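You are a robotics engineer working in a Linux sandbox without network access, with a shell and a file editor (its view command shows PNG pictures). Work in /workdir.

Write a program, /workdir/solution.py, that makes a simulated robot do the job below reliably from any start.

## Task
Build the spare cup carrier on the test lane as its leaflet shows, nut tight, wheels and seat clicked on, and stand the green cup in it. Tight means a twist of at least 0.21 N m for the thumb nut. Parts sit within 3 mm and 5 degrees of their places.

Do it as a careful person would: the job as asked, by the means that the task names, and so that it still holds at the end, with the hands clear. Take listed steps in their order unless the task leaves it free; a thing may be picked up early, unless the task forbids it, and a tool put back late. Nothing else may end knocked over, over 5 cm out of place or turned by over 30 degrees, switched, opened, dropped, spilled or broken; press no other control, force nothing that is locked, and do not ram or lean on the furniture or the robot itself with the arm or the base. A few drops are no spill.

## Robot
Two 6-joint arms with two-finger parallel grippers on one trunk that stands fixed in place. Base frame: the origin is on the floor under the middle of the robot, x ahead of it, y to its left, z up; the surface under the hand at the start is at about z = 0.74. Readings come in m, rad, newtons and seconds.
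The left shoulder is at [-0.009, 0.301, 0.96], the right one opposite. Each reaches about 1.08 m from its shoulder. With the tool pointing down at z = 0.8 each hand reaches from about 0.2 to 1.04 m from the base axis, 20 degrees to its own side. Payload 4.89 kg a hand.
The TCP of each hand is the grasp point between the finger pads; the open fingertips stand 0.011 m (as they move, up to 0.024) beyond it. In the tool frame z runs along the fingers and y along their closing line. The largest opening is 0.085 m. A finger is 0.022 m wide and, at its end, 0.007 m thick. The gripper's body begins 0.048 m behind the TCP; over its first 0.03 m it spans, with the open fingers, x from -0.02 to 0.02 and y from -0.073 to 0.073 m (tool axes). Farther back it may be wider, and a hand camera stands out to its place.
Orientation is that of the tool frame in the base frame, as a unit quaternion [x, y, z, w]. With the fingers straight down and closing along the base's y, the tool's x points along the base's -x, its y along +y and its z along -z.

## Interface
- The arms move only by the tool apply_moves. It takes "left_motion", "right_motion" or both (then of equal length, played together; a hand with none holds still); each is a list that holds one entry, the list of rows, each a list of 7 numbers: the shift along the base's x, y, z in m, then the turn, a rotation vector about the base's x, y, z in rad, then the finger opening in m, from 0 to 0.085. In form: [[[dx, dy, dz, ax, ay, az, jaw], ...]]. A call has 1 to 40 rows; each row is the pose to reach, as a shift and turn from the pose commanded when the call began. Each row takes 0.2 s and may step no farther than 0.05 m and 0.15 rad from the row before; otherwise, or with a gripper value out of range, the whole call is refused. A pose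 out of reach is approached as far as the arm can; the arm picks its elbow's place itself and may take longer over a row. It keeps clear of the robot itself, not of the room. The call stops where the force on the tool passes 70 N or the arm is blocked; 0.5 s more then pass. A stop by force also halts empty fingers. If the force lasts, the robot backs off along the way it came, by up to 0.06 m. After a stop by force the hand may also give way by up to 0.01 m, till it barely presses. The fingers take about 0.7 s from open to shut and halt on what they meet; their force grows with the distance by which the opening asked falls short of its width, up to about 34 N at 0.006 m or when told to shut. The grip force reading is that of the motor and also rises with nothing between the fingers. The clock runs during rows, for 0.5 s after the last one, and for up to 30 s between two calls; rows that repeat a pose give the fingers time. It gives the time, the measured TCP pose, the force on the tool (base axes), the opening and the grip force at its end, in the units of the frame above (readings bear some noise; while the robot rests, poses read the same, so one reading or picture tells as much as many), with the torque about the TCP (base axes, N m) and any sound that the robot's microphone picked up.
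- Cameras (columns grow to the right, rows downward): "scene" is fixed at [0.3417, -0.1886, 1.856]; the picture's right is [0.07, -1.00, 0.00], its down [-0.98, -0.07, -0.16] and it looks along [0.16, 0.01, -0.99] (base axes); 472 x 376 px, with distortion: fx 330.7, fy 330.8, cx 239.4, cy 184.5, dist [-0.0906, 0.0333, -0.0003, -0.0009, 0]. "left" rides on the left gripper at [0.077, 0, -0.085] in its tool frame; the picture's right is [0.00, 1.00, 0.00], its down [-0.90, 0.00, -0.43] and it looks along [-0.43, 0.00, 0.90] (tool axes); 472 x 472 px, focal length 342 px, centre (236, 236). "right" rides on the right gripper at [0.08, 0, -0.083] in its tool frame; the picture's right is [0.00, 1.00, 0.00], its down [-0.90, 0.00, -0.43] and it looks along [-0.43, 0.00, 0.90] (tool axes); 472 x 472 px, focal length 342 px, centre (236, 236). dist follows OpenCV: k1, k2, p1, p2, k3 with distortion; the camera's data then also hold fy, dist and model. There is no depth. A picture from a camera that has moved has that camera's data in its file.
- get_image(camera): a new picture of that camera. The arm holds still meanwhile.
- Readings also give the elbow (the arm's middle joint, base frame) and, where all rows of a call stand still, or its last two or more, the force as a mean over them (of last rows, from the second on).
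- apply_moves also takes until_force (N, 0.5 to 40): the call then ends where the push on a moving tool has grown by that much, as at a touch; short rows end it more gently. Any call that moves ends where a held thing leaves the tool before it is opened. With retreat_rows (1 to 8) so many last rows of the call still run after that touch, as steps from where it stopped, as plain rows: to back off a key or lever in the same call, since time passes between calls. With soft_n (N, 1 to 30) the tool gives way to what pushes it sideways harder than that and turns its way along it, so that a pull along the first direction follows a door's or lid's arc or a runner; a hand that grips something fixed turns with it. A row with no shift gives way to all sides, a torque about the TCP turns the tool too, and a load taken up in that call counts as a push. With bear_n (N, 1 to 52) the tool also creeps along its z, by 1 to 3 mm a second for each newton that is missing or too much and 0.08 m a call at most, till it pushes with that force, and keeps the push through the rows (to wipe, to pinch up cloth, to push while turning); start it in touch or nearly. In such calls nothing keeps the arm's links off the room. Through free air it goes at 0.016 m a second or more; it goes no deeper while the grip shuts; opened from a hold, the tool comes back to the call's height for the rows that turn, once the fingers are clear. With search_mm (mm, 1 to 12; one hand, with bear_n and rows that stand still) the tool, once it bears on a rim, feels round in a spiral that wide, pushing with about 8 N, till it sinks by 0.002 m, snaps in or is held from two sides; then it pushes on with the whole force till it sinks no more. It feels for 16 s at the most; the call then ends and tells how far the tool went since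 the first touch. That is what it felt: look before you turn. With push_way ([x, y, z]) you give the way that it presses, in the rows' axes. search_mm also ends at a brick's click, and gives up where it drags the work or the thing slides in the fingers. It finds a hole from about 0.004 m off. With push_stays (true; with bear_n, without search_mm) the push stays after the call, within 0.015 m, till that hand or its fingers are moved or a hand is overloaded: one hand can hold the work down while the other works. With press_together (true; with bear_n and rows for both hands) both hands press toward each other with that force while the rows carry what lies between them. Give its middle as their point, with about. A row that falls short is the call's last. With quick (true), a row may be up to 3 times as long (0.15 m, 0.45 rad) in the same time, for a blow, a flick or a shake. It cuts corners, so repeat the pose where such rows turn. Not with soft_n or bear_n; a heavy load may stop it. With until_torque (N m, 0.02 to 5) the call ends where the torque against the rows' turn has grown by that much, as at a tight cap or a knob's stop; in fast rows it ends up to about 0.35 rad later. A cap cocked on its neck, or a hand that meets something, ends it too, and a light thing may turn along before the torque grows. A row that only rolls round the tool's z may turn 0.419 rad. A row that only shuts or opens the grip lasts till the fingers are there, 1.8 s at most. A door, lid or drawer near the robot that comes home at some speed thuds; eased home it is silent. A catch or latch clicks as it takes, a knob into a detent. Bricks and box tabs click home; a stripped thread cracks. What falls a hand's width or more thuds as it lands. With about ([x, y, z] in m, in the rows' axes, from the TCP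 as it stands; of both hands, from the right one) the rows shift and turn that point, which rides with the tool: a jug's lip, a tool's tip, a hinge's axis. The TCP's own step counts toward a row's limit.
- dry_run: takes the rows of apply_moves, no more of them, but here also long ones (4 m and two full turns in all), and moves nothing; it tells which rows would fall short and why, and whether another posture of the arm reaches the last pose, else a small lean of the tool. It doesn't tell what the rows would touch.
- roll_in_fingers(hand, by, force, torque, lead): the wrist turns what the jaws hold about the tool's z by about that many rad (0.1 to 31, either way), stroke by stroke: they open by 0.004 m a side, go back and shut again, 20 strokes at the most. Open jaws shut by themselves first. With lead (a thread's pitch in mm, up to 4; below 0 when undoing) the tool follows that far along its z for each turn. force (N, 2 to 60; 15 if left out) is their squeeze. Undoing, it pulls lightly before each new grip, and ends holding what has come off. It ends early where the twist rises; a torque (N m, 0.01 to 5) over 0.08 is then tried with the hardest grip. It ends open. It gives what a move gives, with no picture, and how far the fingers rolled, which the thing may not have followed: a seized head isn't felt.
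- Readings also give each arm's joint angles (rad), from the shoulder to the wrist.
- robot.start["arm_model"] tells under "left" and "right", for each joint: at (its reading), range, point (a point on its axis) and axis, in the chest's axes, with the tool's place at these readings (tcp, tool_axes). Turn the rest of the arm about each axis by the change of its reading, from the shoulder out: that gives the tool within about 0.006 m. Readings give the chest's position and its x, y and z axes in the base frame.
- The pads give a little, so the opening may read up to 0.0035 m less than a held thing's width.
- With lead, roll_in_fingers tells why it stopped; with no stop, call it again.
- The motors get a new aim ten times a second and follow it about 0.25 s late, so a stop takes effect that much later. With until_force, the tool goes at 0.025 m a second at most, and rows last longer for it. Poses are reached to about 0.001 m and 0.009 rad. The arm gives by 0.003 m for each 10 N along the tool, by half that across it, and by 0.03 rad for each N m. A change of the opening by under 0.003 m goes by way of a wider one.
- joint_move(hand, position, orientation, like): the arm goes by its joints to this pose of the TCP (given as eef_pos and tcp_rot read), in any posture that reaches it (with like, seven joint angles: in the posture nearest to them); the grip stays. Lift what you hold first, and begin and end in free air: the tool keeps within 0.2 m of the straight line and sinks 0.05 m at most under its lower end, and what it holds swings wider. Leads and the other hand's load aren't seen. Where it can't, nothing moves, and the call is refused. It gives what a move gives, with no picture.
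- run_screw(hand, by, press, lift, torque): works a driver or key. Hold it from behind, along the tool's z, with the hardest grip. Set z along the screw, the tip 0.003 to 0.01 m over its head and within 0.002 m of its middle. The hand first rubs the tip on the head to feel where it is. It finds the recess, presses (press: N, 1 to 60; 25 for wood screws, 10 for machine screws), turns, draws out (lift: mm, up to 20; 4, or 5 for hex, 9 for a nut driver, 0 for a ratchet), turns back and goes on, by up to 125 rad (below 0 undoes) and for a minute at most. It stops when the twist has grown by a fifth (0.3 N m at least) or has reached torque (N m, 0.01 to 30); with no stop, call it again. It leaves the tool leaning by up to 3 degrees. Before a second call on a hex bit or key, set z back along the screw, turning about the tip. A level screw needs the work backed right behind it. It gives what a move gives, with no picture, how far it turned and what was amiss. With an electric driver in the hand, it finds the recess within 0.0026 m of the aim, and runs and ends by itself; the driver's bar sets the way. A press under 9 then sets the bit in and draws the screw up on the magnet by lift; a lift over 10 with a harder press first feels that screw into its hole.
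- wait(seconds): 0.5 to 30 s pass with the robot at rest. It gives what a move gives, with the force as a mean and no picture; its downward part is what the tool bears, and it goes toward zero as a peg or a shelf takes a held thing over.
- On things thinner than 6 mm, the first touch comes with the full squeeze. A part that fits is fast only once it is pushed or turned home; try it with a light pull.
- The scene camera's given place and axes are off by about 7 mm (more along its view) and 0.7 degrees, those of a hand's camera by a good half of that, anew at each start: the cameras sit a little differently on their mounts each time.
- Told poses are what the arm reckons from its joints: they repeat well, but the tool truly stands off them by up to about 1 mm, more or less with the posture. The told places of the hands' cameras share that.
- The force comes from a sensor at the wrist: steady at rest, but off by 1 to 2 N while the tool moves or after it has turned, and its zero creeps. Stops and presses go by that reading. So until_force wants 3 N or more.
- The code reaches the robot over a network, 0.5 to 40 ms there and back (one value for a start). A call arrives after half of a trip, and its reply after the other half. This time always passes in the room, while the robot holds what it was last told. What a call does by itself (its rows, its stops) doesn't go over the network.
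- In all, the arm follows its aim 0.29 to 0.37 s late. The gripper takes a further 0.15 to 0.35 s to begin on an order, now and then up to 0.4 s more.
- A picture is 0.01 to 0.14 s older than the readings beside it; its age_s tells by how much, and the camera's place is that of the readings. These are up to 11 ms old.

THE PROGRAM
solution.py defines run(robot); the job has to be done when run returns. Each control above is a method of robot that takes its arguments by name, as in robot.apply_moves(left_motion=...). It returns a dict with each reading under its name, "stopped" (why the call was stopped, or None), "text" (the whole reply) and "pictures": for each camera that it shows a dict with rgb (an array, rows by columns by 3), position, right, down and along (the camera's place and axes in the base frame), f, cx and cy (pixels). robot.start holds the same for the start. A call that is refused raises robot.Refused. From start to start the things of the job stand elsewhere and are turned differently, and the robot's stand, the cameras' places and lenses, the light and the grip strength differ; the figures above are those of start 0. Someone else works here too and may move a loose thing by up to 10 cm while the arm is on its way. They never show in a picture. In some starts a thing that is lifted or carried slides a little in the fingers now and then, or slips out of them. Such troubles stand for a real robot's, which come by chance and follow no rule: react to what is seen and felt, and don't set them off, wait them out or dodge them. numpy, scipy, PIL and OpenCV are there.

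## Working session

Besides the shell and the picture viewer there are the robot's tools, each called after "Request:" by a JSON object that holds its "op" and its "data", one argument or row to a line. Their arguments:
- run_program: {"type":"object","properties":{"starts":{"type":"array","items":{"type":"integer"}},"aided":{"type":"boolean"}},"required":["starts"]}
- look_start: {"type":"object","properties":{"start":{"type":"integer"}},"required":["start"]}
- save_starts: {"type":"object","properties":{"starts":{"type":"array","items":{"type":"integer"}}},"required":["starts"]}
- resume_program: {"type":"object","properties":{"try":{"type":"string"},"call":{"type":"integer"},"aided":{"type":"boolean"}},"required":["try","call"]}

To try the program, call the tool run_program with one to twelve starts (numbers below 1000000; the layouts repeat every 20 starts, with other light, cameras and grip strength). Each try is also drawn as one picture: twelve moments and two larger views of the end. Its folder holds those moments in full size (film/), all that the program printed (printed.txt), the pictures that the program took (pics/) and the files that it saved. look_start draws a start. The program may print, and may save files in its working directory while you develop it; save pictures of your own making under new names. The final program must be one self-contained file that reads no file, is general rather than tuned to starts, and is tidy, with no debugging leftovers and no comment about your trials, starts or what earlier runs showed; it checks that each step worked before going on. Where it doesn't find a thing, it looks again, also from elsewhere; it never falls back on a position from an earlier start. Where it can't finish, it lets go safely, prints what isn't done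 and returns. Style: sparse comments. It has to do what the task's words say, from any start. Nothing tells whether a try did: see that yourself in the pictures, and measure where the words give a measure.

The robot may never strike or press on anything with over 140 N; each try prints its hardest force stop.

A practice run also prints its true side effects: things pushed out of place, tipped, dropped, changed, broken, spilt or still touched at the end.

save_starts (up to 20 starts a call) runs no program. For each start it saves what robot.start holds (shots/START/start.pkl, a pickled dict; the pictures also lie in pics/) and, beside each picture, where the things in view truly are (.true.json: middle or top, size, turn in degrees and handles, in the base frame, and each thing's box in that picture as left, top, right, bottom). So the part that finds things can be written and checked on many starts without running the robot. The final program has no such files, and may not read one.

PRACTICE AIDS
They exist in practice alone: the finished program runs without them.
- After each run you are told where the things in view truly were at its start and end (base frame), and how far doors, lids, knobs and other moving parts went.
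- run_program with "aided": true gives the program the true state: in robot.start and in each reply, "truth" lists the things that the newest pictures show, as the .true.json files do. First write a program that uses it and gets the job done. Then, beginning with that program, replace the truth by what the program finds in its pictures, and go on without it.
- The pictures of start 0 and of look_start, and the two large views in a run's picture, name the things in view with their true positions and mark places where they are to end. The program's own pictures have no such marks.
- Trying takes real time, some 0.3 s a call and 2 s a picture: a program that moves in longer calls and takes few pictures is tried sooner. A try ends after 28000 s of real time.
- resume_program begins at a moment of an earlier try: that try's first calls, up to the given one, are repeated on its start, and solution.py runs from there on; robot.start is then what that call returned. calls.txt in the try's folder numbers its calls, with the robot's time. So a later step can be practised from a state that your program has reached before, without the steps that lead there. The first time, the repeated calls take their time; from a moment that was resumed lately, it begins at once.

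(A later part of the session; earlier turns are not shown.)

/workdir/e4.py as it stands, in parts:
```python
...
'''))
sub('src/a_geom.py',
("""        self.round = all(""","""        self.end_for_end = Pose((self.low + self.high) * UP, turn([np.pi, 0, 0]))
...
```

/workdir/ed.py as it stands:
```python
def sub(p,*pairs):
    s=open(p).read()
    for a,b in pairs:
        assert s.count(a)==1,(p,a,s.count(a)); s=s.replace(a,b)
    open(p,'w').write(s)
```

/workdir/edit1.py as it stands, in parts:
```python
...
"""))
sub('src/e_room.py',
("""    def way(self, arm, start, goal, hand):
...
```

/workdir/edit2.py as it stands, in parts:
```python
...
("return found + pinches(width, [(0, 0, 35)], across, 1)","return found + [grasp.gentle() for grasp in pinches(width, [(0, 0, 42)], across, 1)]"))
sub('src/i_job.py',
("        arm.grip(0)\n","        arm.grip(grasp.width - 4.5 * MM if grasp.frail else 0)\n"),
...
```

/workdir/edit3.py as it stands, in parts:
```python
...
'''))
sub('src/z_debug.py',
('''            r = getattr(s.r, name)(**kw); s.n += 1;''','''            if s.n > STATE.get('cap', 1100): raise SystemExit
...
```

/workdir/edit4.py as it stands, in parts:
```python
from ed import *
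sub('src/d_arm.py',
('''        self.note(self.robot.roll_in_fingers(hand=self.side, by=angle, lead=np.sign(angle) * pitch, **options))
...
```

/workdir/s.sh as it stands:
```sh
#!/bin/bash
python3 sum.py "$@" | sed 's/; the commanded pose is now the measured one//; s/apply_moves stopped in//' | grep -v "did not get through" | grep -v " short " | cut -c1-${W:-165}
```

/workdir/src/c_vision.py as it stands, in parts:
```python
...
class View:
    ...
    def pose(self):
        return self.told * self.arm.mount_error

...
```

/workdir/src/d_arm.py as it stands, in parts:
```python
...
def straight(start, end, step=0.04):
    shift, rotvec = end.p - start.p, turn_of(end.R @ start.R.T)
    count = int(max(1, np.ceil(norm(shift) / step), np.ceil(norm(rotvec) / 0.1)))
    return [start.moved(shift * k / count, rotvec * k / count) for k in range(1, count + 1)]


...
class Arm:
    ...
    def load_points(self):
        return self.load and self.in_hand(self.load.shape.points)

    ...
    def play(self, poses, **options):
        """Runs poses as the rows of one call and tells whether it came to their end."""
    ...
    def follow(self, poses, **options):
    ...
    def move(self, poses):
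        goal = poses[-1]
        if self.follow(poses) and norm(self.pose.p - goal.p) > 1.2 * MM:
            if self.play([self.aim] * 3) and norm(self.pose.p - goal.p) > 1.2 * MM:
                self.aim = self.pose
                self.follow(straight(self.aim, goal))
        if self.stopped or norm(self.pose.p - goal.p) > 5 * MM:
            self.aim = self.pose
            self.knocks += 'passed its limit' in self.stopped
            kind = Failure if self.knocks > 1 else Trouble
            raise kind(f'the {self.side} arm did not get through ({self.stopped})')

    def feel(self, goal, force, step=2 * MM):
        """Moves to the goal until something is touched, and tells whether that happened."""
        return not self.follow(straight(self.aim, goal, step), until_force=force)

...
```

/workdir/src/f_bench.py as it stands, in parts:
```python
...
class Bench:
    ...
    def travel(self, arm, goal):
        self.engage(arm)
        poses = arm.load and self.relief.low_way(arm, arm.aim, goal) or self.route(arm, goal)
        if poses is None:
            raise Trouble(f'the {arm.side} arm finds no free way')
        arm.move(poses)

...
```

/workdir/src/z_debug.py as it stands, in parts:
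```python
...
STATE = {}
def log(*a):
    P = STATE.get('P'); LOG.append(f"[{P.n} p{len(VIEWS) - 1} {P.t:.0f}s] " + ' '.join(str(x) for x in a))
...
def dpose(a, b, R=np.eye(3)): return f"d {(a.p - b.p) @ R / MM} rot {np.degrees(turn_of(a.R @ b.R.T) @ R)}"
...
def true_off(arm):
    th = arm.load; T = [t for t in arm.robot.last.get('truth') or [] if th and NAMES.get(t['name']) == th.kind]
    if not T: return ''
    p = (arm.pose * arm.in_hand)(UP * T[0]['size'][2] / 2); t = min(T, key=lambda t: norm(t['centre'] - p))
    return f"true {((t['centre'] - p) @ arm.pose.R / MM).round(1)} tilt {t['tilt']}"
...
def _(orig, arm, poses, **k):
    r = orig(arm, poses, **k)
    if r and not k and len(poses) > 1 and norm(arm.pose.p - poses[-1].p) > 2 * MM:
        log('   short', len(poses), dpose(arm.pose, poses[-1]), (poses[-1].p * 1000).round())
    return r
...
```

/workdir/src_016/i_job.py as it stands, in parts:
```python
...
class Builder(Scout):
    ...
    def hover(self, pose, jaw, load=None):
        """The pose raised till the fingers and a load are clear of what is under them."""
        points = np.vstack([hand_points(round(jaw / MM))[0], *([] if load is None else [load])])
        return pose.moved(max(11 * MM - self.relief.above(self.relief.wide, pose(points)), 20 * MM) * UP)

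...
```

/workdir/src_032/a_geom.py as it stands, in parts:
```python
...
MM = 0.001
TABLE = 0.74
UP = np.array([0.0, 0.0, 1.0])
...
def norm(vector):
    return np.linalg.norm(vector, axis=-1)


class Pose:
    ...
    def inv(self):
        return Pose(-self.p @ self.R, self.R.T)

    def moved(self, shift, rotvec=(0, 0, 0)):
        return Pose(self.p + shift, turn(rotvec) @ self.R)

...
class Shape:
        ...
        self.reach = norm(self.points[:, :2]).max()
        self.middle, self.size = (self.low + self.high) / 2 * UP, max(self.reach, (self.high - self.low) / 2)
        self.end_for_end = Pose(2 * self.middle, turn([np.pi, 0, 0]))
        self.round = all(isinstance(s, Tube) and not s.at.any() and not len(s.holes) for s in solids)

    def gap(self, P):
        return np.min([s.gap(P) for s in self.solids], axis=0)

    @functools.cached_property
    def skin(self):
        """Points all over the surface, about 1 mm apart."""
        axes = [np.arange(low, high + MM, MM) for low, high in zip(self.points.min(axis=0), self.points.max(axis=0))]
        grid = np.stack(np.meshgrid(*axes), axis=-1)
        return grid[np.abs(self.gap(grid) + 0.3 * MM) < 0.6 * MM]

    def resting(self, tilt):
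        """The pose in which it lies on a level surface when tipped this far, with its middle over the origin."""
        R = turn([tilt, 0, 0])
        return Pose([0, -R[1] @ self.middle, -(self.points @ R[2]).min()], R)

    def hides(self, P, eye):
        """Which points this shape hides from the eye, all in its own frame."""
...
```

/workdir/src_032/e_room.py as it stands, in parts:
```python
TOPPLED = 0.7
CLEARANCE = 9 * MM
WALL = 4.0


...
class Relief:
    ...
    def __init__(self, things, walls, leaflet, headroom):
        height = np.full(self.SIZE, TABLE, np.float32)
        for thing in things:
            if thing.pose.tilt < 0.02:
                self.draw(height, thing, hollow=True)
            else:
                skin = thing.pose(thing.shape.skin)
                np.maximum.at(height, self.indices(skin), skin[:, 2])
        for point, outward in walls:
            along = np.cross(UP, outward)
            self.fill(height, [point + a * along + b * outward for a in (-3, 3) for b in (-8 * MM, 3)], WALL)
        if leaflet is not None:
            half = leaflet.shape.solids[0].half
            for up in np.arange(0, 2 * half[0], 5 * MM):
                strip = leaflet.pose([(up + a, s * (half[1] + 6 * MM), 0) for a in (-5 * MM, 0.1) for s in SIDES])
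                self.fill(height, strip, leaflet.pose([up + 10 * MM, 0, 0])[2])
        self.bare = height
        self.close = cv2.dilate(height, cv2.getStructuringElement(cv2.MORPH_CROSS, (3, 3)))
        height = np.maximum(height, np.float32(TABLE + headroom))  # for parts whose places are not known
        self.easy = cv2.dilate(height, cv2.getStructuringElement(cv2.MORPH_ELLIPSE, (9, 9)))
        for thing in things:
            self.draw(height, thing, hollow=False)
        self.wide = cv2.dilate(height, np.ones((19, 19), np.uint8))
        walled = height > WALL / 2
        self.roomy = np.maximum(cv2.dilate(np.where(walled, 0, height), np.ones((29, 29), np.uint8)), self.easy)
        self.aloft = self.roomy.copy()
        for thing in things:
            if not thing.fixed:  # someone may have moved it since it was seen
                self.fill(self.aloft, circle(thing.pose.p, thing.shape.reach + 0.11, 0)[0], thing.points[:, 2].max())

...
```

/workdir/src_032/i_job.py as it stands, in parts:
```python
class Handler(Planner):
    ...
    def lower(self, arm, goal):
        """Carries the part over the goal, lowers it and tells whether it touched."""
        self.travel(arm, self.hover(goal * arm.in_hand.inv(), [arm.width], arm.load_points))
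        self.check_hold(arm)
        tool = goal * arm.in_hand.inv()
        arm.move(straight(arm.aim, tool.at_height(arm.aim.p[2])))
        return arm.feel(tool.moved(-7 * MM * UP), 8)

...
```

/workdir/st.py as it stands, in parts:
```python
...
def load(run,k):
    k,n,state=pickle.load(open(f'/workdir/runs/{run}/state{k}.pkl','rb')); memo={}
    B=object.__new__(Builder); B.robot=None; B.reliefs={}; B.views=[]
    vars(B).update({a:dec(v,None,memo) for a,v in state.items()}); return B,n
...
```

Request:
{"op": "run_program", "data": {
  "starts": [55,56,57,58,59,60],
  "aided": true
}}

```text
start 55: the program ran to its end; ended at 812 s after 392 calls; force stops 0; side effects: none; picture: runs/034_start55/film.png
truly, at the start (base frame, m): belt clamp middle [0.643, -0.355, 0.761], turned 121.0 degrees; carrier sled middle [0.491, 0.086, 0.761], turned -103.0 degrees; drum seal middle [0.769, 0.002, 0.752], turned -89.0 degrees; carrier drum middle [0.671, 0.233, 0.759], turned 110.0 degrees; ballast weight middle [0.41, -0.492, 0.751], turned 97.0 degrees; sensor slug middle [0.504, -0.075, 0.753], turned 19.0 degrees; ballast weight middle [0.665, -0.273, 0.751], turned -146.0 degrees; sensor slug middle [0.741, -0.475, 0.753], turned -12.0 degrees; test cup middle [0.522, -0.169, 0.793], turned -64.0 degrees; guide wheel middle [0.503, -0.258, 0.747], turned -65.0 degrees; guide wheel middle [0.509, -0.403, 0.747], turned 80.0 degrees; guide wheel middle [0.567, -0.286, 0.747], turned 112.0 degrees; guide wheel middle [0.712, -0.422, 0.747], turned 97.0 degrees; thumb nut middle [0.768, -0.109, 0.747], turned -130.0 degrees; cup seat middle [0.772, -0.229, 0.754], turned 92.0 degrees; seal rest middle [0.769, 0.002, 0.745], turned -89.0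 degrees
truly, at the end (base frame, m): carrier sled middle [0.633, -0.09, 0.785], turned -89.0 degrees; drum seal middle [0.632, -0.09, 0.774], turned -66.0 degrees; carrier drum middle [0.633, -0.089, 0.795], turned 91.0 degrees; sensor slug middle [0.672, -0.089, 0.793], turned -26.0 degrees; test cup middle [0.634, -0.09, 0.872], turned -66.0 degrees; guide wheel middle [0.584, -0.15, 0.779], turned -50.0 degrees; guide wheel middle [0.682, -0.029, 0.779], turned 118.0 degrees; guide wheel middle [0.582, -0.03, 0.779], turned 134.0 degrees; cup seat middle [0.633, -0.089, 0.823], turned 105.0 degrees; orange valve cap middle [0.562, 0.42, 0.756], turned 90.0 degrees
the carrier is built and the cup stands in it
calls 392 sim 812 cpu 114 MB 664

start 56: the program ran to its end; ended at 871 s after 415 calls; force stops 0; side effects: none; picture: runs/034_start56/film.png
truly, at the start (base frame, m): belt clamp middle [0.55, -0.355, 0.761], turned -90.0 degrees; carrier sled middle [0.552, 0.178, 0.761], turned -19.0 degrees; drum seal middle [0.85, 0.054, 0.752], turned -92.0 degrees; carrier drum middle [0.857, 0.241, 0.759], turned -72.0 degrees; ballast weight middle [0.568, -0.249, 0.751], turned 28.0 degrees; sensor slug middle [0.786, -0.346, 0.753], turned -159.0 degrees; ballast weight middle [0.742, -0.39, 0.751], turned 165.0 degrees; sensor slug middle [0.672, -0.467, 0.753], turned 168.0 degrees; test cup middle [0.949, -0.464, 0.793], turned 40.0 degrees; guide wheel middle [0.758, -0.45, 0.747], turned 74.0 degrees; guide wheel middle [0.684, -0.406, 0.747], turned -144.0 degrees; guide wheel middle [0.459, -0.312, 0.747], turned -158.0 degrees; guide wheel middle [0.575, -0.511, 0.747], turned 62.0 degrees; thumb nut middle [0.596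, -0.188, 0.747], turned -1.0 degrees; cup seat middle [0.864, -0.175, 0.754], turned 97.0 degrees
truly, at the end (base frame, m): belt clamp middle [0.732, -0.09, 0.775], turned -90.0 degrees; carrier sled middle [0.732, -0.091, 0.785], turned -90.0 degrees; carrier drum middle [0.731, -0.091, 0.795], turned -90.0 degrees; ballast weight middle [0.732, -0.058, 0.791], turned 43.0 degrees; sensor slug middle [0.693, -0.091, 0.793], turned -136.0 degrees; test cup middle [0.732, -0.091, 0.872], turned 63.0 degrees; guide wheel middle [0.682, -0.151, 0.779], turned 53.0 degrees; guide wheel middle [0.682, -0.031, 0.779], turned -112.0 degrees; guide wheel middle [0.782, -0.03, 0.779], turned -136.0 degrees; guide wheel middle [0.782, -0.15, 0.779], turned 91.0 degrees; thumb nut middle [0.732, -0.091, 0.801], turned -17.0 degrees; cup seat middle [0.731, -0.091, 0.823], turned 105.0 degrees
the carrier is built and the cup stands in it
calls 415 sim 872 cpu 108 MB 663

start 57: the program ran to its end; ended at 220 s after 102 calls; force stops 0; side effects: none; picture: runs/034_start57/film.png
truly, at the start (base frame, m): belt clamp middle [0.588, -0.494, 0.761], turned 82.0 degrees; carrier sled middle [0.68, 0.243, 0.761], turned 127.0 degrees; drum seal middle [0.867, 0.027, 0.752], turned -98.0 degrees; carrier drum middle [0.861, 0.198, 0.759], turned -99.0 degrees; ballast weight middle [0.67, -0.245, 0.751], turned 153.0 degrees; sensor slug middle [0.627, -0.27, 0.753], turned 106.0 degrees; ballast weight middle [0.534, -0.131, 0.751], turned -119.0 degrees; sensor slug middle [0.724, -0.444, 0.753], turned -80.0 degrees; test cup middle [0.821, -0.462, 0.793], turned -2.0 degrees; guide wheel middle [0.477, -0.173, 0.747], turned -15.0 degrees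; guide wheel middle [0.73, -0.285, 0.747], turned -54.0 degrees; guide wheel middle [0.688, -0.388, 0.747], turned 177.0 degrees; guide wheel middle [0.586, -0.264, 0.747], turned -22.0 degrees; thumb nut middle [0.868, -0.123, 0.747], turned 38.0 degrees; cup seat middle [0.85, -0.27, 0.754], turned -6.0 degrees
truly, at the end (base frame, m): belt clamp middle [0.732, -0.09, 0.775], turned 90.0 degrees; carrier sled middle [0.607, -0.084, 0.78], turned 81.0 degrees; drum seal middle [0.867, 0.027, 0.752], turned -98.0 degrees; carrier drum middle [0.861, 0.198, 0.759], turned -99.0 degrees; ballast weight middle [0.67, -0.245, 0.751], turned 153.0 degrees; sensor slug middle [0.627, -0.27, 0.753], turned 106.0 degrees; ballast weight middle [0.534, -0.131, 0.751], turned -119.0 degrees; sensor slug middle [0.724, -0.444, 0.753], turned -80.0 degrees; test cup middle [0.821, -0.462, 0.793], turned -2.0 degrees; guide wheel middle [0.477, -0.173, 0.747], turned -15.0 degrees; guide wheel middle [0.73, -0.285, 0.747], turned -54.0 degrees; guide wheel middle [0.688, -0.388, 0.747], turned 177.0 degrees; guide wheel middle [0.586, -0.264, 0.747], turned -22.0 degrees; thumb nut middle [0.868, -0.123, 0.747], turned 38.0 degrees; cup seat middle [0.85, -0.27, 0.754], turned -6.0 degrees
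the left arm did not get through ()
the left arm did not get through ()
stopped: the sled cannot be set down
not done: sled, wheel, wheel, wheel, wheel, seal, drum, nut, weight, weight, slug, slug, seat, cup
calls 102 sim 220 cpu 65 MB 665

start 58: the program ran to its end; ended at 830 s after 402 calls; force stops 0; side effects: none; picture: runs/034_start58/film.png
truly, at the start (base frame, m): belt clamp middle [0.551, -0.508, 0.761], turned 141.0 degrees; carrier sled middle [0.538, 0.195, 0.761], turned 77.0 degrees; drum seal middle [0.76, -0.032, 0.752], turned -80.0 degrees; carrier drum middle [0.724, 0.185, 0.759], turned -57.0 degrees; ballast weight middle [0.47, -0.441, 0.751], turned -12.0 degrees; sensor slug middle [0.68, -0.419, 0.753], turned 133.0 degrees; ballast weight middle [0.609, -0.285, 0.751], turned 119.0 degrees; sensor slug middle [0.751, -0.392, 0.753], turned -146.0 degrees; test cup middle [0.785, -0.469, 0.793], turned -100.0 degrees; guide wheel middle [0.728, -0.337, 0.747], turned 87.0 degrees; guide wheel middle [0.577, -0.388, 0.747], turned -131.0 degrees; guide wheel middle [0.452, -0.201, 0.747], turned -52.0 degrees; guide wheel middle [0.377, -0.177, 0.747], turned 142.0 degrees; thumb nut middle [0.668, -0.354, 0.747], turned 125.0 degrees; cup seat middle [0.759, -0.216, 0.754], turned 99.0 degrees; seal rest middle [0.76, -0.032, 0.745], turned -80.0 degrees
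truly, at the end (base frame, m): carrier sled middle [0.632, -0.09, 0.785], turned 88.0 degrees; drum seal middle [0.633, -0.089, 0.774], turned 36.0 degrees; carrier drum middle [0.632, -0.091, 0.795], turned -91.0 degrees; ballast weight middle [0.633, -0.123, 0.791], turned 133.0 degrees; test cup middle [0.633, -0.091, 0.872], turned -70.0 degrees; guide wheel middle [0.681, -0.151, 0.779], turned 100.0 degrees; guide wheel middle [0.581, -0.148, 0.779], turned -110.0 degrees; guide wheel middle [0.684, -0.031, 0.779], turned -47.0 degrees; guide wheel middle [0.584, -0.029, 0.779], turned 148.0 degrees; cup seat middle [0.632, -0.091, 0.823], turned 114.0 degrees; orange valve cap middle [0.562, 0.42, 0.756], turned 90.0 degrees; yellow valve cap middle [0.562, 0.48, 0.756], turned 90.0 degrees; red valve cap middle [0.562, 0.54, 0.756], turned 90.0 degrees
the carrier is built and the cup stands in it
calls 402 sim 830 cpu 111 MB 662

start 59: the program ran to its end; ended at 856 s after 399 calls; force stops 0; side effects: none; picture: runs/034_start59/film.png
truly, at the start (base frame, m): belt clamp middle [0.647, -0.382, 0.761], turned -179.0 degrees; carrier sled middle [0.626, 0.059, 0.761], turned 7.0 degrees; drum seal middle [0.781, -0.059, 0.752], turned -90.0 degrees; carrier drum middle [0.727, 0.207, 0.759], turned 178.0 degrees; ballast weight middle [0.543, -0.17, 0.751], turned -171.0 degrees; sensor slug middle [0.498, -0.179, 0.753], turned -96.0 degrees; ballast weight middle [0.529, -0.378, 0.751], turned -11.0 degrees; sensor slug middle [0.41, -0.442, 0.753], turned 52.0 degrees; test cup middle [0.738, -0.525, 0.793], turned 45.0 degrees; guide wheel middle [0.603, -0.431, 0.747], turned 45.0 degrees; guide wheel middle [0.806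, -0.414, 0.747], turned 74.0 degrees; guide wheel middle [0.555, -0.457, 0.747], turned -82.0 degrees; guide wheel middle [0.534, -0.563, 0.747], turned -148.0 degrees; thumb nut middle [0.534, -0.3, 0.747], turned -54.0 degrees; cup seat middle [0.765, -0.246, 0.754], turned 85.0 degrees; seal rest middle [0.781, -0.059, 0.745], turned -90.0 degrees
truly, at the end (base frame, m): belt clamp middle [0.632, -0.139, 0.775], turned -91.0 degrees; carrier sled middle [0.632, -0.139, 0.785], turned -90.0 degrees; carrier drum middle [0.632, -0.139, 0.795], turned 89.0 degrees; ballast weight middle [0.633, -0.106, 0.791], turned -90.0 degrees; sensor slug middle [0.594, -0.139, 0.793], turned -88.0 degrees; ballast weight middle [0.632, -0.173, 0.791], turned 5.0 degrees; test cup middle [0.633, -0.139, 0.872], turned 81.0 degrees; guide wheel middle [0.582, -0.199, 0.779], turned 67.0 degrees; guide wheel middle [0.583, -0.079, 0.779], turned 103.0 degrees; guide wheel middle [0.683, -0.08, 0.779], turned -44.0 degrees; guide wheel middle [0.682, -0.2, 0.779], turned -105.0 degrees; thumb nut middle [0.632, -0.139, 0.801], turned -56.0 degrees; cup seat middle [0.632, -0.139, 0.823], turned 92.0 degrees; pilot lens middle [0.657, 0.37, 0.751], turned 90.0 degrees
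the carrier is built and the cup stands in it
calls 399 sim 856 cpu 107 MB 664

start 60: the program ran to its end; ended at 918 s after 449 calls; force stops 0; side effects: none; picture: runs/034_start60/film.png
truly, at the start (base frame, m): belt clamp middle [0.518, -0.436, 0.761], turned 54.0 degrees; carrier sled middle [0.383, 0.128, 0.761], turned -124.0 degrees; drum seal middle [0.723, -0.013, 0.752], turned -83.0 degrees; carrier drum middle [0.74, 0.245, 0.759], turned -139.0 degrees; ballast weight middle [0.496, -0.137, 0.751], turned -125.0 degrees; sensor slug middle [0.595, -0.409, 0.753], turned 137.0 degrees; ballast weight middle [0.43, -0.435, 0.751], turned 8.0 degrees; sensor slug middle [0.359, -0.475, 0.753], turned 48.0 degrees; test cup middle [0.704, -0.361, 0.793], turned 147.0 degrees; guide wheel middle [0.866, -0.394, 0.747], turned -52.0 degrees; guide wheel middle [0.392, -0.042, 0.747], turned 163.0 degrees; guide wheel middle [0.713, -0.475, 0.747], turned 23.0 degrees; guide wheel middle [0.819, -0.353, 0.747], turned -7.0 degrees; thumb nut middle [0.445, -0.27, 0.747], turned 50.0 degrees; cup seat middle [0.712, -0.187, 0.754], turned 93.0 degrees; seal rest middle [0.723, -0.013, 0.745], turned -83.0 degrees
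truly, at the end (base frame, m): belt clamp middle [0.582, -0.09, 0.775], turned 89.0 degrees; carrier sled middle [0.582, -0.089, 0.785], turned -91.0 degrees; carrier drum middle [0.582, -0.089, 0.795], turned -91.0 degrees; ballast weight middle [0.582, -0.057, 0.791], turned -37.0 degrees; test cup middle [0.583, -0.09, 0.872], turned 167.0 degrees; guide wheel middle [0.633, -0.03, 0.779], turned -24.0 degrees; guide wheel middle [0.533, -0.028, 0.779], turned 155.0 degrees; guide wheel middle [0.631, -0.15, 0.779], turned -30.0 degrees; guide wheel middle [0.531, -0.148, 0.779], turned 7.0 degrees; thumb nut middle [0.582, -0.089, 0.801], turned 42.0 degrees; cup seat middle [0.582, -0.089, 0.823], turned 109.0 degrees; orange valve cap middle [0.512, 0.42, 0.756], turned 90.0 degrees; pilot lens middle [0.607, 0.42, 0.751], turned 90.0 degrees
the carrier is built and the cup stands in it
calls 449 sim 918 cpu 130 MB 660
```

```bash
cd /workdir; sed -n '/STEP sled/,$p' runs/034_start57/log.txt | cut -c1-220; tail -22 runs/034_start57/calls.txt | cut -c1-260; for s in 55 56 58 59 60; do W=170 ./s.sh 034_start$s; done
```

```text
[77 p34 177s] STEP sled
[82 p36 187s]   measure clamp [0.63 0.62] rise -0.8 d [0.12 0.35 0.  ] rot [-0.    0.01 -0.3 ] lane [-0.75  0.08 14.4 ] -0.3
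[82 p36 187s] pick sled left lean 0 cost 0.02 [680. 242. 740.]
[86 p38 192s]   measure sled [0.59] rise -0.9 d [-0.41  0.77  0.  ] rot [-0.01  0.01 -0.17] lane [333.11  50.79   0.27] 36.5
[88 p39 194s]   measure sled [0.6 0.6] rise -0.8 d [-0.01 -0.13  0.  ] rot [-0.1  -0.   -0.08] lane [332.97  50.8    0.27] 36.5
[93 p39 207s]    short 24 d [0.41 0.17 8.99] rot [ 0.16 -0.22 -0.22] [732. -91. 832.]
[94 p39 208s]    short 3 d [ 0.51 -0.03  8.99] rot [ 0.01 -0.28 -0.22] [732. -91. 832.]
[95 p39 209s] PRINT the left arm did not get through ()
[97 p39 211s]    short 3 d [-0.1  0.  -9. ] rot [0. 0. 0.] [733. -91. 850.]
[98 p39 212s] PRINT the left arm did not get through ()
[98 p39 212s] PRINT stopped: the sled cannot be set down
[102 p39 220s] PRINT not done: sled, wheel, wheel, wheel, wheel, seal, drum, nut, weight, weight, slug, slug, seat, cup
81 187.0 s apply_moves
82 187.0 s get_image
83 189.4 s apply_moves
84 189.4 s get_image
85 192.0 s apply_moves
86 192.0 s get_image
87 194.5 s apply_moves
88 194.5 s get_image
89 195.6 s apply_moves
90 198.6 s apply_moves
91 200.1 s apply_moves
92 201.1 s apply_moves
93 206.9 s apply_moves
94 208.2 s apply_moves
95 209.1 s apply_moves
96 210.0 s apply_moves
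97 211.3 s apply_moves
98 212.2 s apply_moves
99 213.2 s apply_moves
100 214.5 s apply_moves
101 216.1 s apply_moves
102 220.2 s apply_moves
== 034_start55 15 steps 1 searches
  seal [195 p70 347s] lower gap 3.1 touch true [-0.3 1.5 0.3] tilt 1
  weight [292 p100 669s] PRESS 12 4 d [-0.84 -0.85 14.31] gap -0.0 20s true [0.9 1.5 -0.9] tilt 1 F [-0.3 -0.2 0.9]
  seat [362 p124 768s] hold seat 0.63 d [2.13 -1.12 -0.] rot [0.21 0.24 -0.] w 15.6/15.6 true [-1. -0.7 0.3] tilt 0
  cup [382 p130 795s] hold cup 0.62 d [1.62 1.41 -0.18] rot [-0.12 -0.58 0.07] w 5.3/5.6 true [-1. -0.1 0.3] tilt 1
== 034_start56 15 steps 4 searches
  seal [203 p72 378s] lower gap 2.7 touch true [-0.6 0.3 -0.1] tilt 1
  nut [258 p89 626s] TRUTH wheel [780. -28. 779.] tilt 0 off [-4.8 2.6 0.6] in tool [746. -94. 906.]
  seat [385 p130 819s] hold seat 0.76 d [0.55 2.27 0.01] rot [-0.13 0.35 0.] w 15.7/15.7 true [-0.2 -0.5 0.3] tilt 0
  cup [405 p136 852s] hold cup 0.58 d [0.35 3.44 -0.42] rot [-0.43 -0.06 0.01] w 5.2/5.2 true [0.2 -0.2 -0.1] tilt 1
== 034_start58 15 steps 1 searches
  seal [199 p71 357s] TRUTH seal held [637. -83. 804.] tilt 8 off [3.2 6.2 -3.9] in tool [-7.6 0.3 2.6]
  seal [199 p71 357s] hold seal 0.61 d [-8.21 -1.49 5.99] rot [0.04 -11.87 0.01] w 11.5/12.8 true [0.2 1.8 -3.5] tilt 8
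  seal [201 p71 363s] lower gap -2.7 touch true [2.1 1.7 -6.1] tilt 3
  slug [345 p118 743s] hold slug 0.54 d [-0. 1.61 0.] rot [-0.11 0. -0.] w 14.1/14.1 true [-0.5 0.1 0.4] tilt 0
  cup [383 p130 796s] measure cup [0.86] rise 3.6 d [-0.5 0.06 0.] rot [-0.02 0.01 0.01] lane [-380.03 -151.16 -0.13] 
  cup [391 p132 812s] hold cup 0.65 d [-0.22 3.28 -0.39] rot [-0.33 0.09 -0.01] w 5.1/5.1 true [-0.6 -0. 0.4] tilt 1
== 034_start59 15 steps 3 searches
  seal [199 p71 353s] lower gap 2.9 touch true [-1.1 1. 0.] tilt 1
  cup [381 p129 825s] measure cup [0.82] rise 3.3 d [-0.46 -0.08 0.] rot [-0.02 -0.02 -0.] lane [-385.89 -105.93 -0.18] 
  cup [389 p131 840s] hold cup 0.63 d [1.03 2.9 -0.35] rot [-0.57 -0.06 0.01] w 5.3/5.3 true [-1. -0.3 0.3] tilt 1
== 034_start60 15 steps 1 searches
  wheel [192 p72 352s] SHIFT cup [531. -329. 740.] tilt 0 -> 0
  wheel [196 p74 372s] measure cup [0.84] rise 3.2 d [0.11 0.19 0.] rot [-0.01 0.01 -0.] lane [-271.96 -121.08 -0.41] 
```

View /workdir/runs/034_start57/film.png

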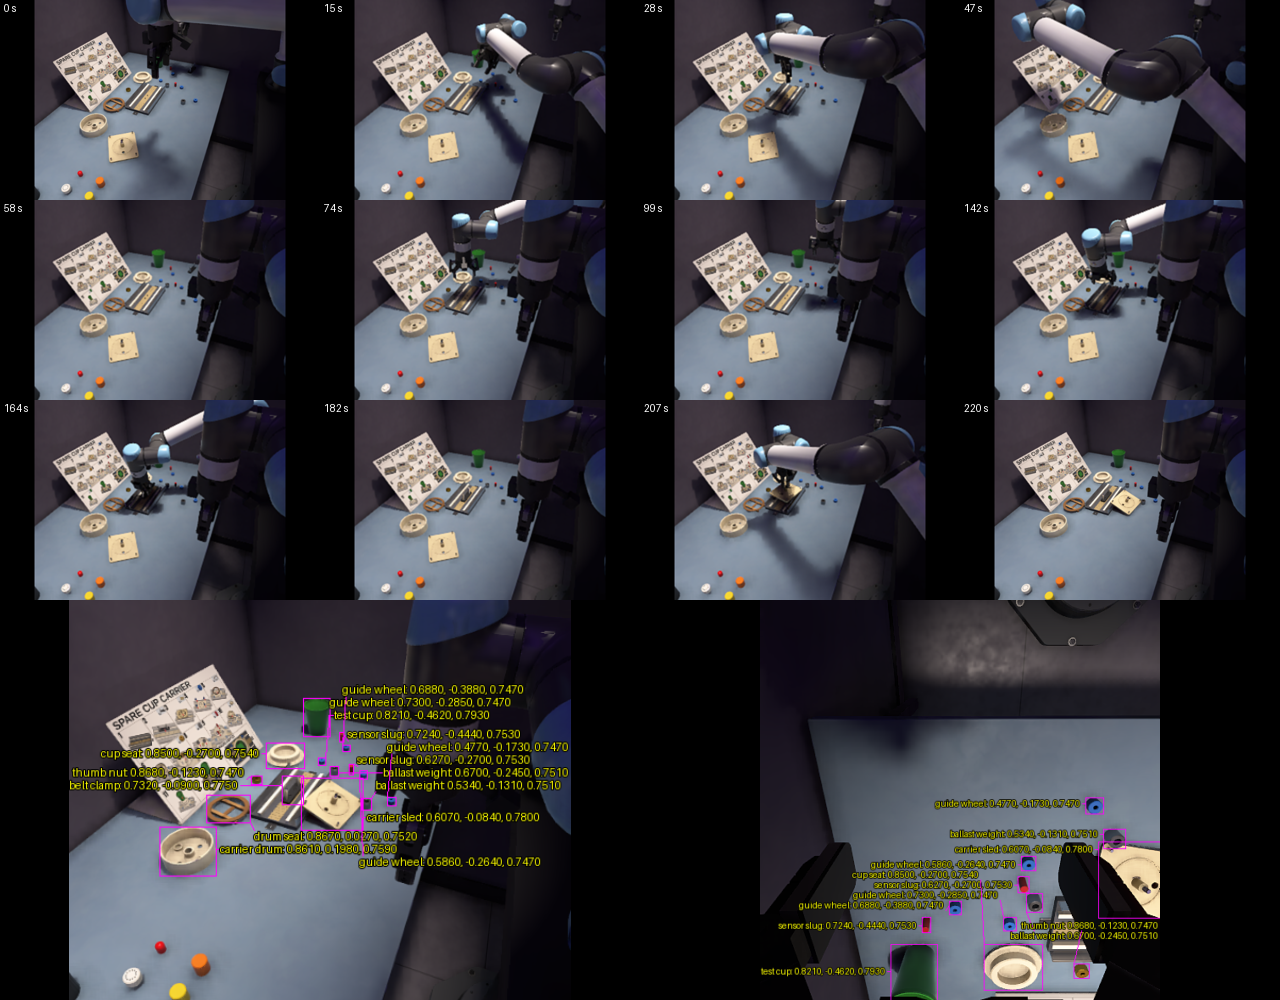

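```bash
cd /workdir; python3 - <<'EOF'
from ed import *
sub('src/z_debug.py',("dpose(arm.pose, poses[-1]), (poses[-1].p * 1000).round())","dpose(arm.pose, poses[-1]), (poses[-1].p * 1000).round(), 'F', np.array(arm.robot.last[arm.side + '_ft_force']), 'T', np.array(arm.robot.last[arm.side + '_ft_torque']), true_off(arm), STATE.get('verbose') and arm.text)"))
EOF
cat > debug_cfg.py <<'EOF'
STATE['resume']='/workdir/runs/034_start57/state1.pkl'; STATE['until']=2; STATE['verbose']=True
EOF
./build.sh
```

```text
2137 solution.py
```

Request:
{"op": "resume_program", "data": {
  "try": "034_start57",
  "call": 77,
  "aided": true
}}

```text
start 57: the program ran to its end; ended at 221 s after 25 calls; force stops 0; side effects: none; picture: runs/035_start57/film.png
truly, at the start (base frame, m): belt clamp middle [0.588, -0.494, 0.761], turned 82.0 degrees; carrier sled middle [0.68, 0.243, 0.761], turned 127.0 degrees; drum seal middle [0.867, 0.027, 0.752], turned -98.0 degrees; carrier drum middle [0.861, 0.198, 0.759], turned -99.0 degrees; ballast weight middle [0.67, -0.245, 0.751], turned 153.0 degrees; sensor slug middle [0.627, -0.27, 0.753], turned 106.0 degrees; ballast weight middle [0.534, -0.131, 0.751], turned -119.0 degrees; sensor slug middle [0.724, -0.444, 0.753], turned -80.0 degrees; test cup middle [0.821, -0.462, 0.793], turned -2.0 degrees; guide wheel middle [0.477, -0.173, 0.747], turned -15.0 degrees; guide wheel middle [0.73, -0.285, 0.747], turned -54.0 degrees; guide wheel middle [0.688, -0.388, 0.747], turned 177.0 degrees; guide wheel middle [0.586, -0.264, 0.747], turned -22.0 degrees; thumb nut middle [0.868, -0.123, 0.747], turned 38.0 degrees; cup seat middle [0.85, -0.27, 0.754], turned -6.0 degrees
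truly, at the end (base frame, m): belt clamp middle [0.732, -0.09, 0.775], turned 90.0 degrees; carrier sled middle [0.602, -0.078, 0.761], turned 92.0 degrees; drum seal middle [0.867, 0.027, 0.752], turned -98.0 degrees; carrier drum middle [0.861, 0.198, 0.759], turned -99.0 degrees; ballast weight middle [0.67, -0.245, 0.751], turned 153.0 degrees; sensor slug middle [0.627, -0.27, 0.753], turned 106.0 degrees; ballast weight middle [0.532, -0.131, 0.751], turned -119.0 degrees; sensor slug middle [0.724, -0.444, 0.753], turned -80.0 degrees; test cup middle [0.821, -0.462, 0.793], turned -2.0 degrees; guide wheel middle [0.477, -0.173, 0.747], turned -15.0 degrees; guide wheel middle [0.73, -0.285, 0.747], turned -54.0 degrees; guide wheel middle [0.688, -0.388, 0.747], turned 177.0 degrees; guide wheel middle [0.586, -0.264, 0.747], turned -22.0 degrees; thumb nut middle [0.868, -0.123, 0.747], turned 38.0 degrees; cup seat middle [0.85, -0.27, 0.754], turned -6.0 degrees; orange valve cap middle [0.662, 0.42, 0.756], turned 90.0 degrees
the left arm did not get through ()
the left arm did not get through ()
stopped: the sled cannot be set down
not done: sled, wheel, wheel, wheel, wheel, seal, drum, nut, weight, weight, slug, slug, seat, cup
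calls 102 sim 221 cpu 3 MB 388
```

```bash
cd /workdir; sed -n '/STEP sled/,$p' runs/035_start57/log.txt | cut -c1-330
```

```text
[77 p-1 0s] STEP sled
[82 p1 187s]   measure clamp [0.59 0.57] rise -1.2 d [0.31 0.3  0.  ] rot [ 0.   -0.   -0.38] lane [-0.81 -0.12 14.4 ] -0.4
[82 p1 187s] pick sled left lean 0 cost 0.02 [680. 242. 740.]
[86 p3 192s]   measure sled [0.6] rise -1.2 d [0.17 0.46 0.  ] rot [-0.01  0.01 -0.17] lane [332.8   50.21   0.27] 36.5
[88 p4 195s]   measure sled [0.59 0.62] rise -0.8 d [-0.05 -0.04  0.  ] rot [-0.02  0.03  0.01] lane [332.76  50.27   0.27] 36.5
[93 p4 208s]    short 24 d [0.56 0.41 7.89] rot [ 0.12 -0.28  0.03] [732. -91. 832.] F [-1.2  4.5 12.9] T [ 0.19  0.19 -0.01] true [ 6.   0.5 10.2] tilt 2 t: 207.6
left_eef_pos: [0.7328, -0.0904, 0.841]
left_tcp_rot: [0.384, 0.923, -0.001, 0.002]
left_ft_force: [-1.2, 4.5, 12.9]
left_ft_torque: [0.19, 0.19, -0.01]
left_grip_width: 0.0157
left_grasp_force: 39.0
left_joint angles: [0.489, 0.997, 0.0, 0.855, 1.854, 1.569, -0.3]
left_elbow: [0.3719, 0.2459, 1.1911]
right_eef_pos: [0.3505, -0.3805, 1.0618]
right_tcp_rot: [0.002, 1.0, 0.0, -0.001]
right_ft_force: [-2.1, -3.8, -3.0]
right_ft_torque: [0.65, -0.26, -0.02]
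right_grip_width: 0.0847
right_grasp_force: 0.0
right_joint angles: [-0.339, -0.572, 0.0, 2.178, 1.604, 1.573, -0.335]
right_elbow: [-0.1551, -0.3371, 1.317]
left joints allow a turn about the tool's z of: [2.618, -3.316]
chest position: [-0.0002, 0.0001, 0.96]
chest axes: [[1.0, 0.0, 0.0004], [0.0, 1.0, -0.0001], [-0.0004, 0.0001, 1.0]]
[94 p4 209s]    short 3 d [0.56 0.21 7.89] rot [ 0.12 -0.28  0.03] [732. -91. 832.] F [-0.7  3.8 12.1] T [0.18 0.2  0.  ] true [ 6.1  0.7 10.2] tilt 2 t: 208.9
left_eef_pos: [0.7328, -0.0906, 0.841]
left_tcp_rot: [0.384, 0.923, -0.001, 0.002]
left_ft_force: [-0.7, 3.8, 12.1]
left_mean force: [-0.86, 4.05, 12.33]
left_ft_torque: [0.18, 0.2, 0.0]
left_grip_width: 0.0157
left_grasp_force: 38.7
left_joint angles: [0.489, 0.997, 0.0, 0.855, 1.854, 1.569, -0.3]
left_elbow: [0.3719, 0.2459, 1.1911]
right_eef_pos: [0.3506, -0.3805, 1.0618]
right_tcp_rot: [0.002, 1.0, 0.0, -0.001]
right_ft_force: [-1.8, -3.7, -3.1]
right_mean force: [-1.94, -3.71, -3.16]
right_ft_torque: [0.64, -0.23, -0.01]
right_grip_width: 0.0847
right_grasp_force: 0.0
right_joint angles: [-0.339, -0.572, 0.0, 2.178, 1.604, 1.573, -0.335]
right_elbow: [-0.1551, -0.3371, 1.317]
left joints allow a turn about the tool's z of: [2.618, -3.316]
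chest position: [-0.0002, 0.0001, 0.96]
chest axes: [[1.0, 0.0, 0.0004], [0.0, 1.0, -0.0001], [-0.0004, 0.0001, 1.0]]
[95 p4 210s] PRINT the left arm did not get through ()
[97 p4 212s]    short 3 d [-0.3 -0.1 -8.9] rot [ 0.06 -0.15  0.  ] [734. -91. 849.] F [3.5 1.5 9.1] T [ 0.15  0.06 -0.01] true [ 6.7  0.4 10. ] tilt 1 t: 212.0
left_eef_pos: [0.7334, -0.0908, 0.8408]
left_tcp_rot: [0.384, 0.923, -0.001, 0.002]
left_ft_force: [3.5, 1.5, 9.1]
left_mean force: [3.27, 1.55, 9.17]
left_ft_torque: [0.15, 0.06, -0.01]
left_grip_width: 0.0157
left_grasp_force: 38.7
left_joint angles: [0.489, 0.997, 0.0, 0.855, 1.857, 1.569, -0.3]
left_elbow: [0.3722, 0.2461, 1.1911]
right_eef_pos: [0.3507, -0.3804, 1.0617]
right_tcp_rot: [0.002, 1.0, 0.0, -0.001]
right_ft_force: [-2.0, -3.4, -3.0]
right_mean force: [-1.98, -3.51, -2.98]
right_ft_torque: [0.6, -0.27, -0.01]
right_grip_width: 0.0847
right_grasp_force: 0.0
right_joint angles: [-0.339, -0.572, 0.0, 2.178, 1.604, 1.573, -0.335]
right_elbow: [-0.1551, -0.3371, 1.317]
left joints allow a turn about the tool's z of: [2.618, -3.316]
chest position: [-0.0003, 0.0001, 0.96]
chest axes: [[1.0, 0.0, 0.0002], [0.0, 1.0, -0.0001], [-0.0002, 0.0001, 1.0]]
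[98 p4 213s] PRINT the left arm did not get through ()
[98 p4 213s] PRINT stopped: the sled cannot be set down
[102 p4 221s] PRINT not done: sled, wheel, wheel, wheel, wheel, seal, drum, nut, weight, weight, slug, slug, seat, cup
```

```bash
cd /workdir; cat > edit5.py <<'EOF'
from ed import *
sub('src/d_arm.py',
('''        goal = poses[-1]
        if self.follow(poses) and norm(self.pose.p - goal.p) > 1.2 * MM:
            if self.play([self.aim] * 3) and norm(self.pose.p - goal.p) > 1.2 * MM:
                self.aim = self.pose
                self.follow(straight(self.aim, goal))
        if self.stopped or norm(self.pose.p - goal.p) > 5 * MM:
''','''        goal, through = poses[-1], self.follow(poses)
        if through and norm(self.pose.p - goal.p) > 1.2 * MM:
            through = self.play([self.aim] * 3)
        if through and norm(self.pose.p - goal.p) > 1.2 * MM:
            self.aim = self.pose
            self.feel(goal, 5)
        if not through or norm(self.pose.p - goal.p) > 5 * MM:
'''),
('''self.in_hand(self.load.shape.points)''','''self.in_hand(self.load.shape.outside)'''))
sub('src/a_geom.py',
('''    def resting(self, tilt):''','''    @functools.cached_property
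    def outside(self):
        """Points on its edges and a few on its faces."""
        return np.vstack([self.points, self.skin[::97]])

    def resting(self, tilt):'''))
sub('src/e_room.py',
('''CLEARANCE = 9 * MM
''','''CLEARANCE = 9 * MM
SLIDE = 8 * MM  # room under a load, which may slide down between the fingers
'''),
('''        self.aloft = self.roomy.copy()
''','''        self.aloft = self.roomy.copy()
        self.roomy[self.roomy > TABLE + MM] += SLIDE
'''))
sub('src/i_job.py',
('''        self.travel(arm, self.hover(goal * arm.in_hand.inv(), [arm.width], arm.load_points))
''','''        self.travel(arm, self.hover(goal * arm.in_hand.inv(), [arm.width], arm.load_points).moved(SLIDE * UP))
'''))
EOF
python3 edit5.py; ./build.sh; sed -i 's/; STATE..verbose..=True//' debug_cfg.py; cat debug_cfg.py
```

```text
2145 solution.py
STATE['resume']='/workdir/runs/034_start57/state1.pkl'; STATE['until']=2
```

Request:
{"op": "resume_program", "data": {
  "try": "034_start57",
  "call": 77,
  "aided": true
}}

```text
start 57: the program ran to its end; ended at 223 s after 25 calls; force stops 0; side effects: none; picture: runs/036_start57/film.png
truly, at the start (base frame, m): belt clamp middle [0.588, -0.494, 0.761], turned 82.0 degrees; carrier sled middle [0.68, 0.243, 0.761], turned 127.0 degrees; drum seal middle [0.867, 0.027, 0.752], turned -98.0 degrees; carrier drum middle [0.861, 0.198, 0.759], turned -99.0 degrees; ballast weight middle [0.67, -0.245, 0.751], turned 153.0 degrees; sensor slug middle [0.627, -0.27, 0.753], turned 106.0 degrees; ballast weight middle [0.534, -0.131, 0.751], turned -119.0 degrees; sensor slug middle [0.724, -0.444, 0.753], turned -80.0 degrees; test cup middle [0.821, -0.462, 0.793], turned -2.0 degrees; guide wheel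 middle [0.477, -0.173, 0.747], turned -15.0 degrees; guide wheel middle [0.73, -0.285, 0.747], turned -54.0 degrees; guide wheel middle [0.688, -0.388, 0.747], turned 177.0 degrees; guide wheel middle [0.586, -0.264, 0.747], turned -22.0 degrees; thumb nut middle [0.868, -0.123, 0.747], turned 38.0 degrees; cup seat middle [0.85, -0.27, 0.754], turned -6.0 degrees
truly, at the end (base frame, m): belt clamp middle [0.732, -0.09, 0.775], turned 90.0 degrees; carrier sled middle [0.733, -0.091, 0.785], turned 90.0 degrees; drum seal middle [0.867, 0.027, 0.752], turned -98.0 degrees; carrier drum middle [0.861, 0.198, 0.759], turned -99.0 degrees; ballast weight middle [0.67, -0.245, 0.751], turned 153.0 degrees; sensor slug middle [0.627, -0.27, 0.753], turned 106.0 degrees; ballast weight middle [0.534, -0.131, 0.751], turned -119.0 degrees; sensor slug middle [0.724, -0.444, 0.753], turned -80.0 degrees; test cup middle [0.821, -0.462, 0.793], turned -2.0 degrees; guide wheel middle [0.477, -0.173, 0.747], turned -15.0 degrees; guide wheel middle [0.73, -0.285, 0.747], turned -54.0 degrees; guide wheel middle [0.688, -0.388, 0.747], turned 177.0 degrees; guide wheel middle [0.586, -0.264, 0.747], turned -22.0 degrees; thumb nut middle [0.868, -0.123, 0.747], turned 38.0 degrees; cup seat middle [0.85, -0.27, 0.754], turned -6.0 degrees; seal rest middle [0.867, 0.027, 0.745], turned -98.0 degrees
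calls 102 sim 222 cpu 6 MB 442
```

```bash
cd /workdir; sed -n '/STEP sled/,$p' runs/036_start57/log.txt | cut -c1-230
```

```text
[77 p-1 0s] STEP sled
[82 p1 187s]   measure clamp [0.6  0.58] rise -1.2 d [0.26 0.34 0.  ] rot [ 0.    0.   -0.33] lane [-0.76 -0.07 14.4 ] -0.4
[82 p1 187s] pick sled left lean 0 cost 0.02 [680. 242. 740.]
[86 p3 192s]   measure sled [0.59] rise -1.1 d [-0.19  0.6   0.  ] rot [-0.01  0.01 -0.16] lane [332.94  50.58   0.27] 36.5
[88 p4 194s]   measure sled [0.59 0.62] rise -1.0 d [-0.05  0.    0.  ] rot [-0.03  0.05 -0.06] lane [332.94  50.62   0.27] 36.5
[94 p5 207s]   hold sled 0.52 d [ 0.17 -0.04  0.  ] rot [0.08 0.01 0.07] w 16.1/16.1 true [ 0.2  0.1 -0.4] tilt 0
[96 p5 216s]   lower gap 0.1 touch true [0.1 0.5 0.1] tilt 0
[102 p7 222s]   measure sled [0.55 0.56] rise 0.1 d [-0.08 -0.15  0.  ] rot [ 0.04  0.05 -0.11] lane [-0.93  0.02 24.5 ] -0.5
[102 p7 222s] STEP wheel
```

```bash
cd /workdir; cat > debug_cfg.py <<'EOF'
_rng = np.random.default_rng(int(abs(STATE['P'].start['left_eef_pos'][0] + STATE['P'].start['right_eef_pos'][1] * 3) * 1e6))
def _slide(B, arm):
    if arm.load and STATE['k'] not in STATE.setdefault('slid', set()):
        STATE['slid'].add(STATE['k'])
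        if _rng.random() < 0.6:
            d = _rng.uniform(5, 12) * MM; arm.in_hand = arm.in_hand.moved(arm.pose.R.T @ UP * d); log('DROP-less slide', arm.load.kind, round(d / MM, 1))
STATE['after_lift'] = _slide
EOF
```

```text
(no output)
```

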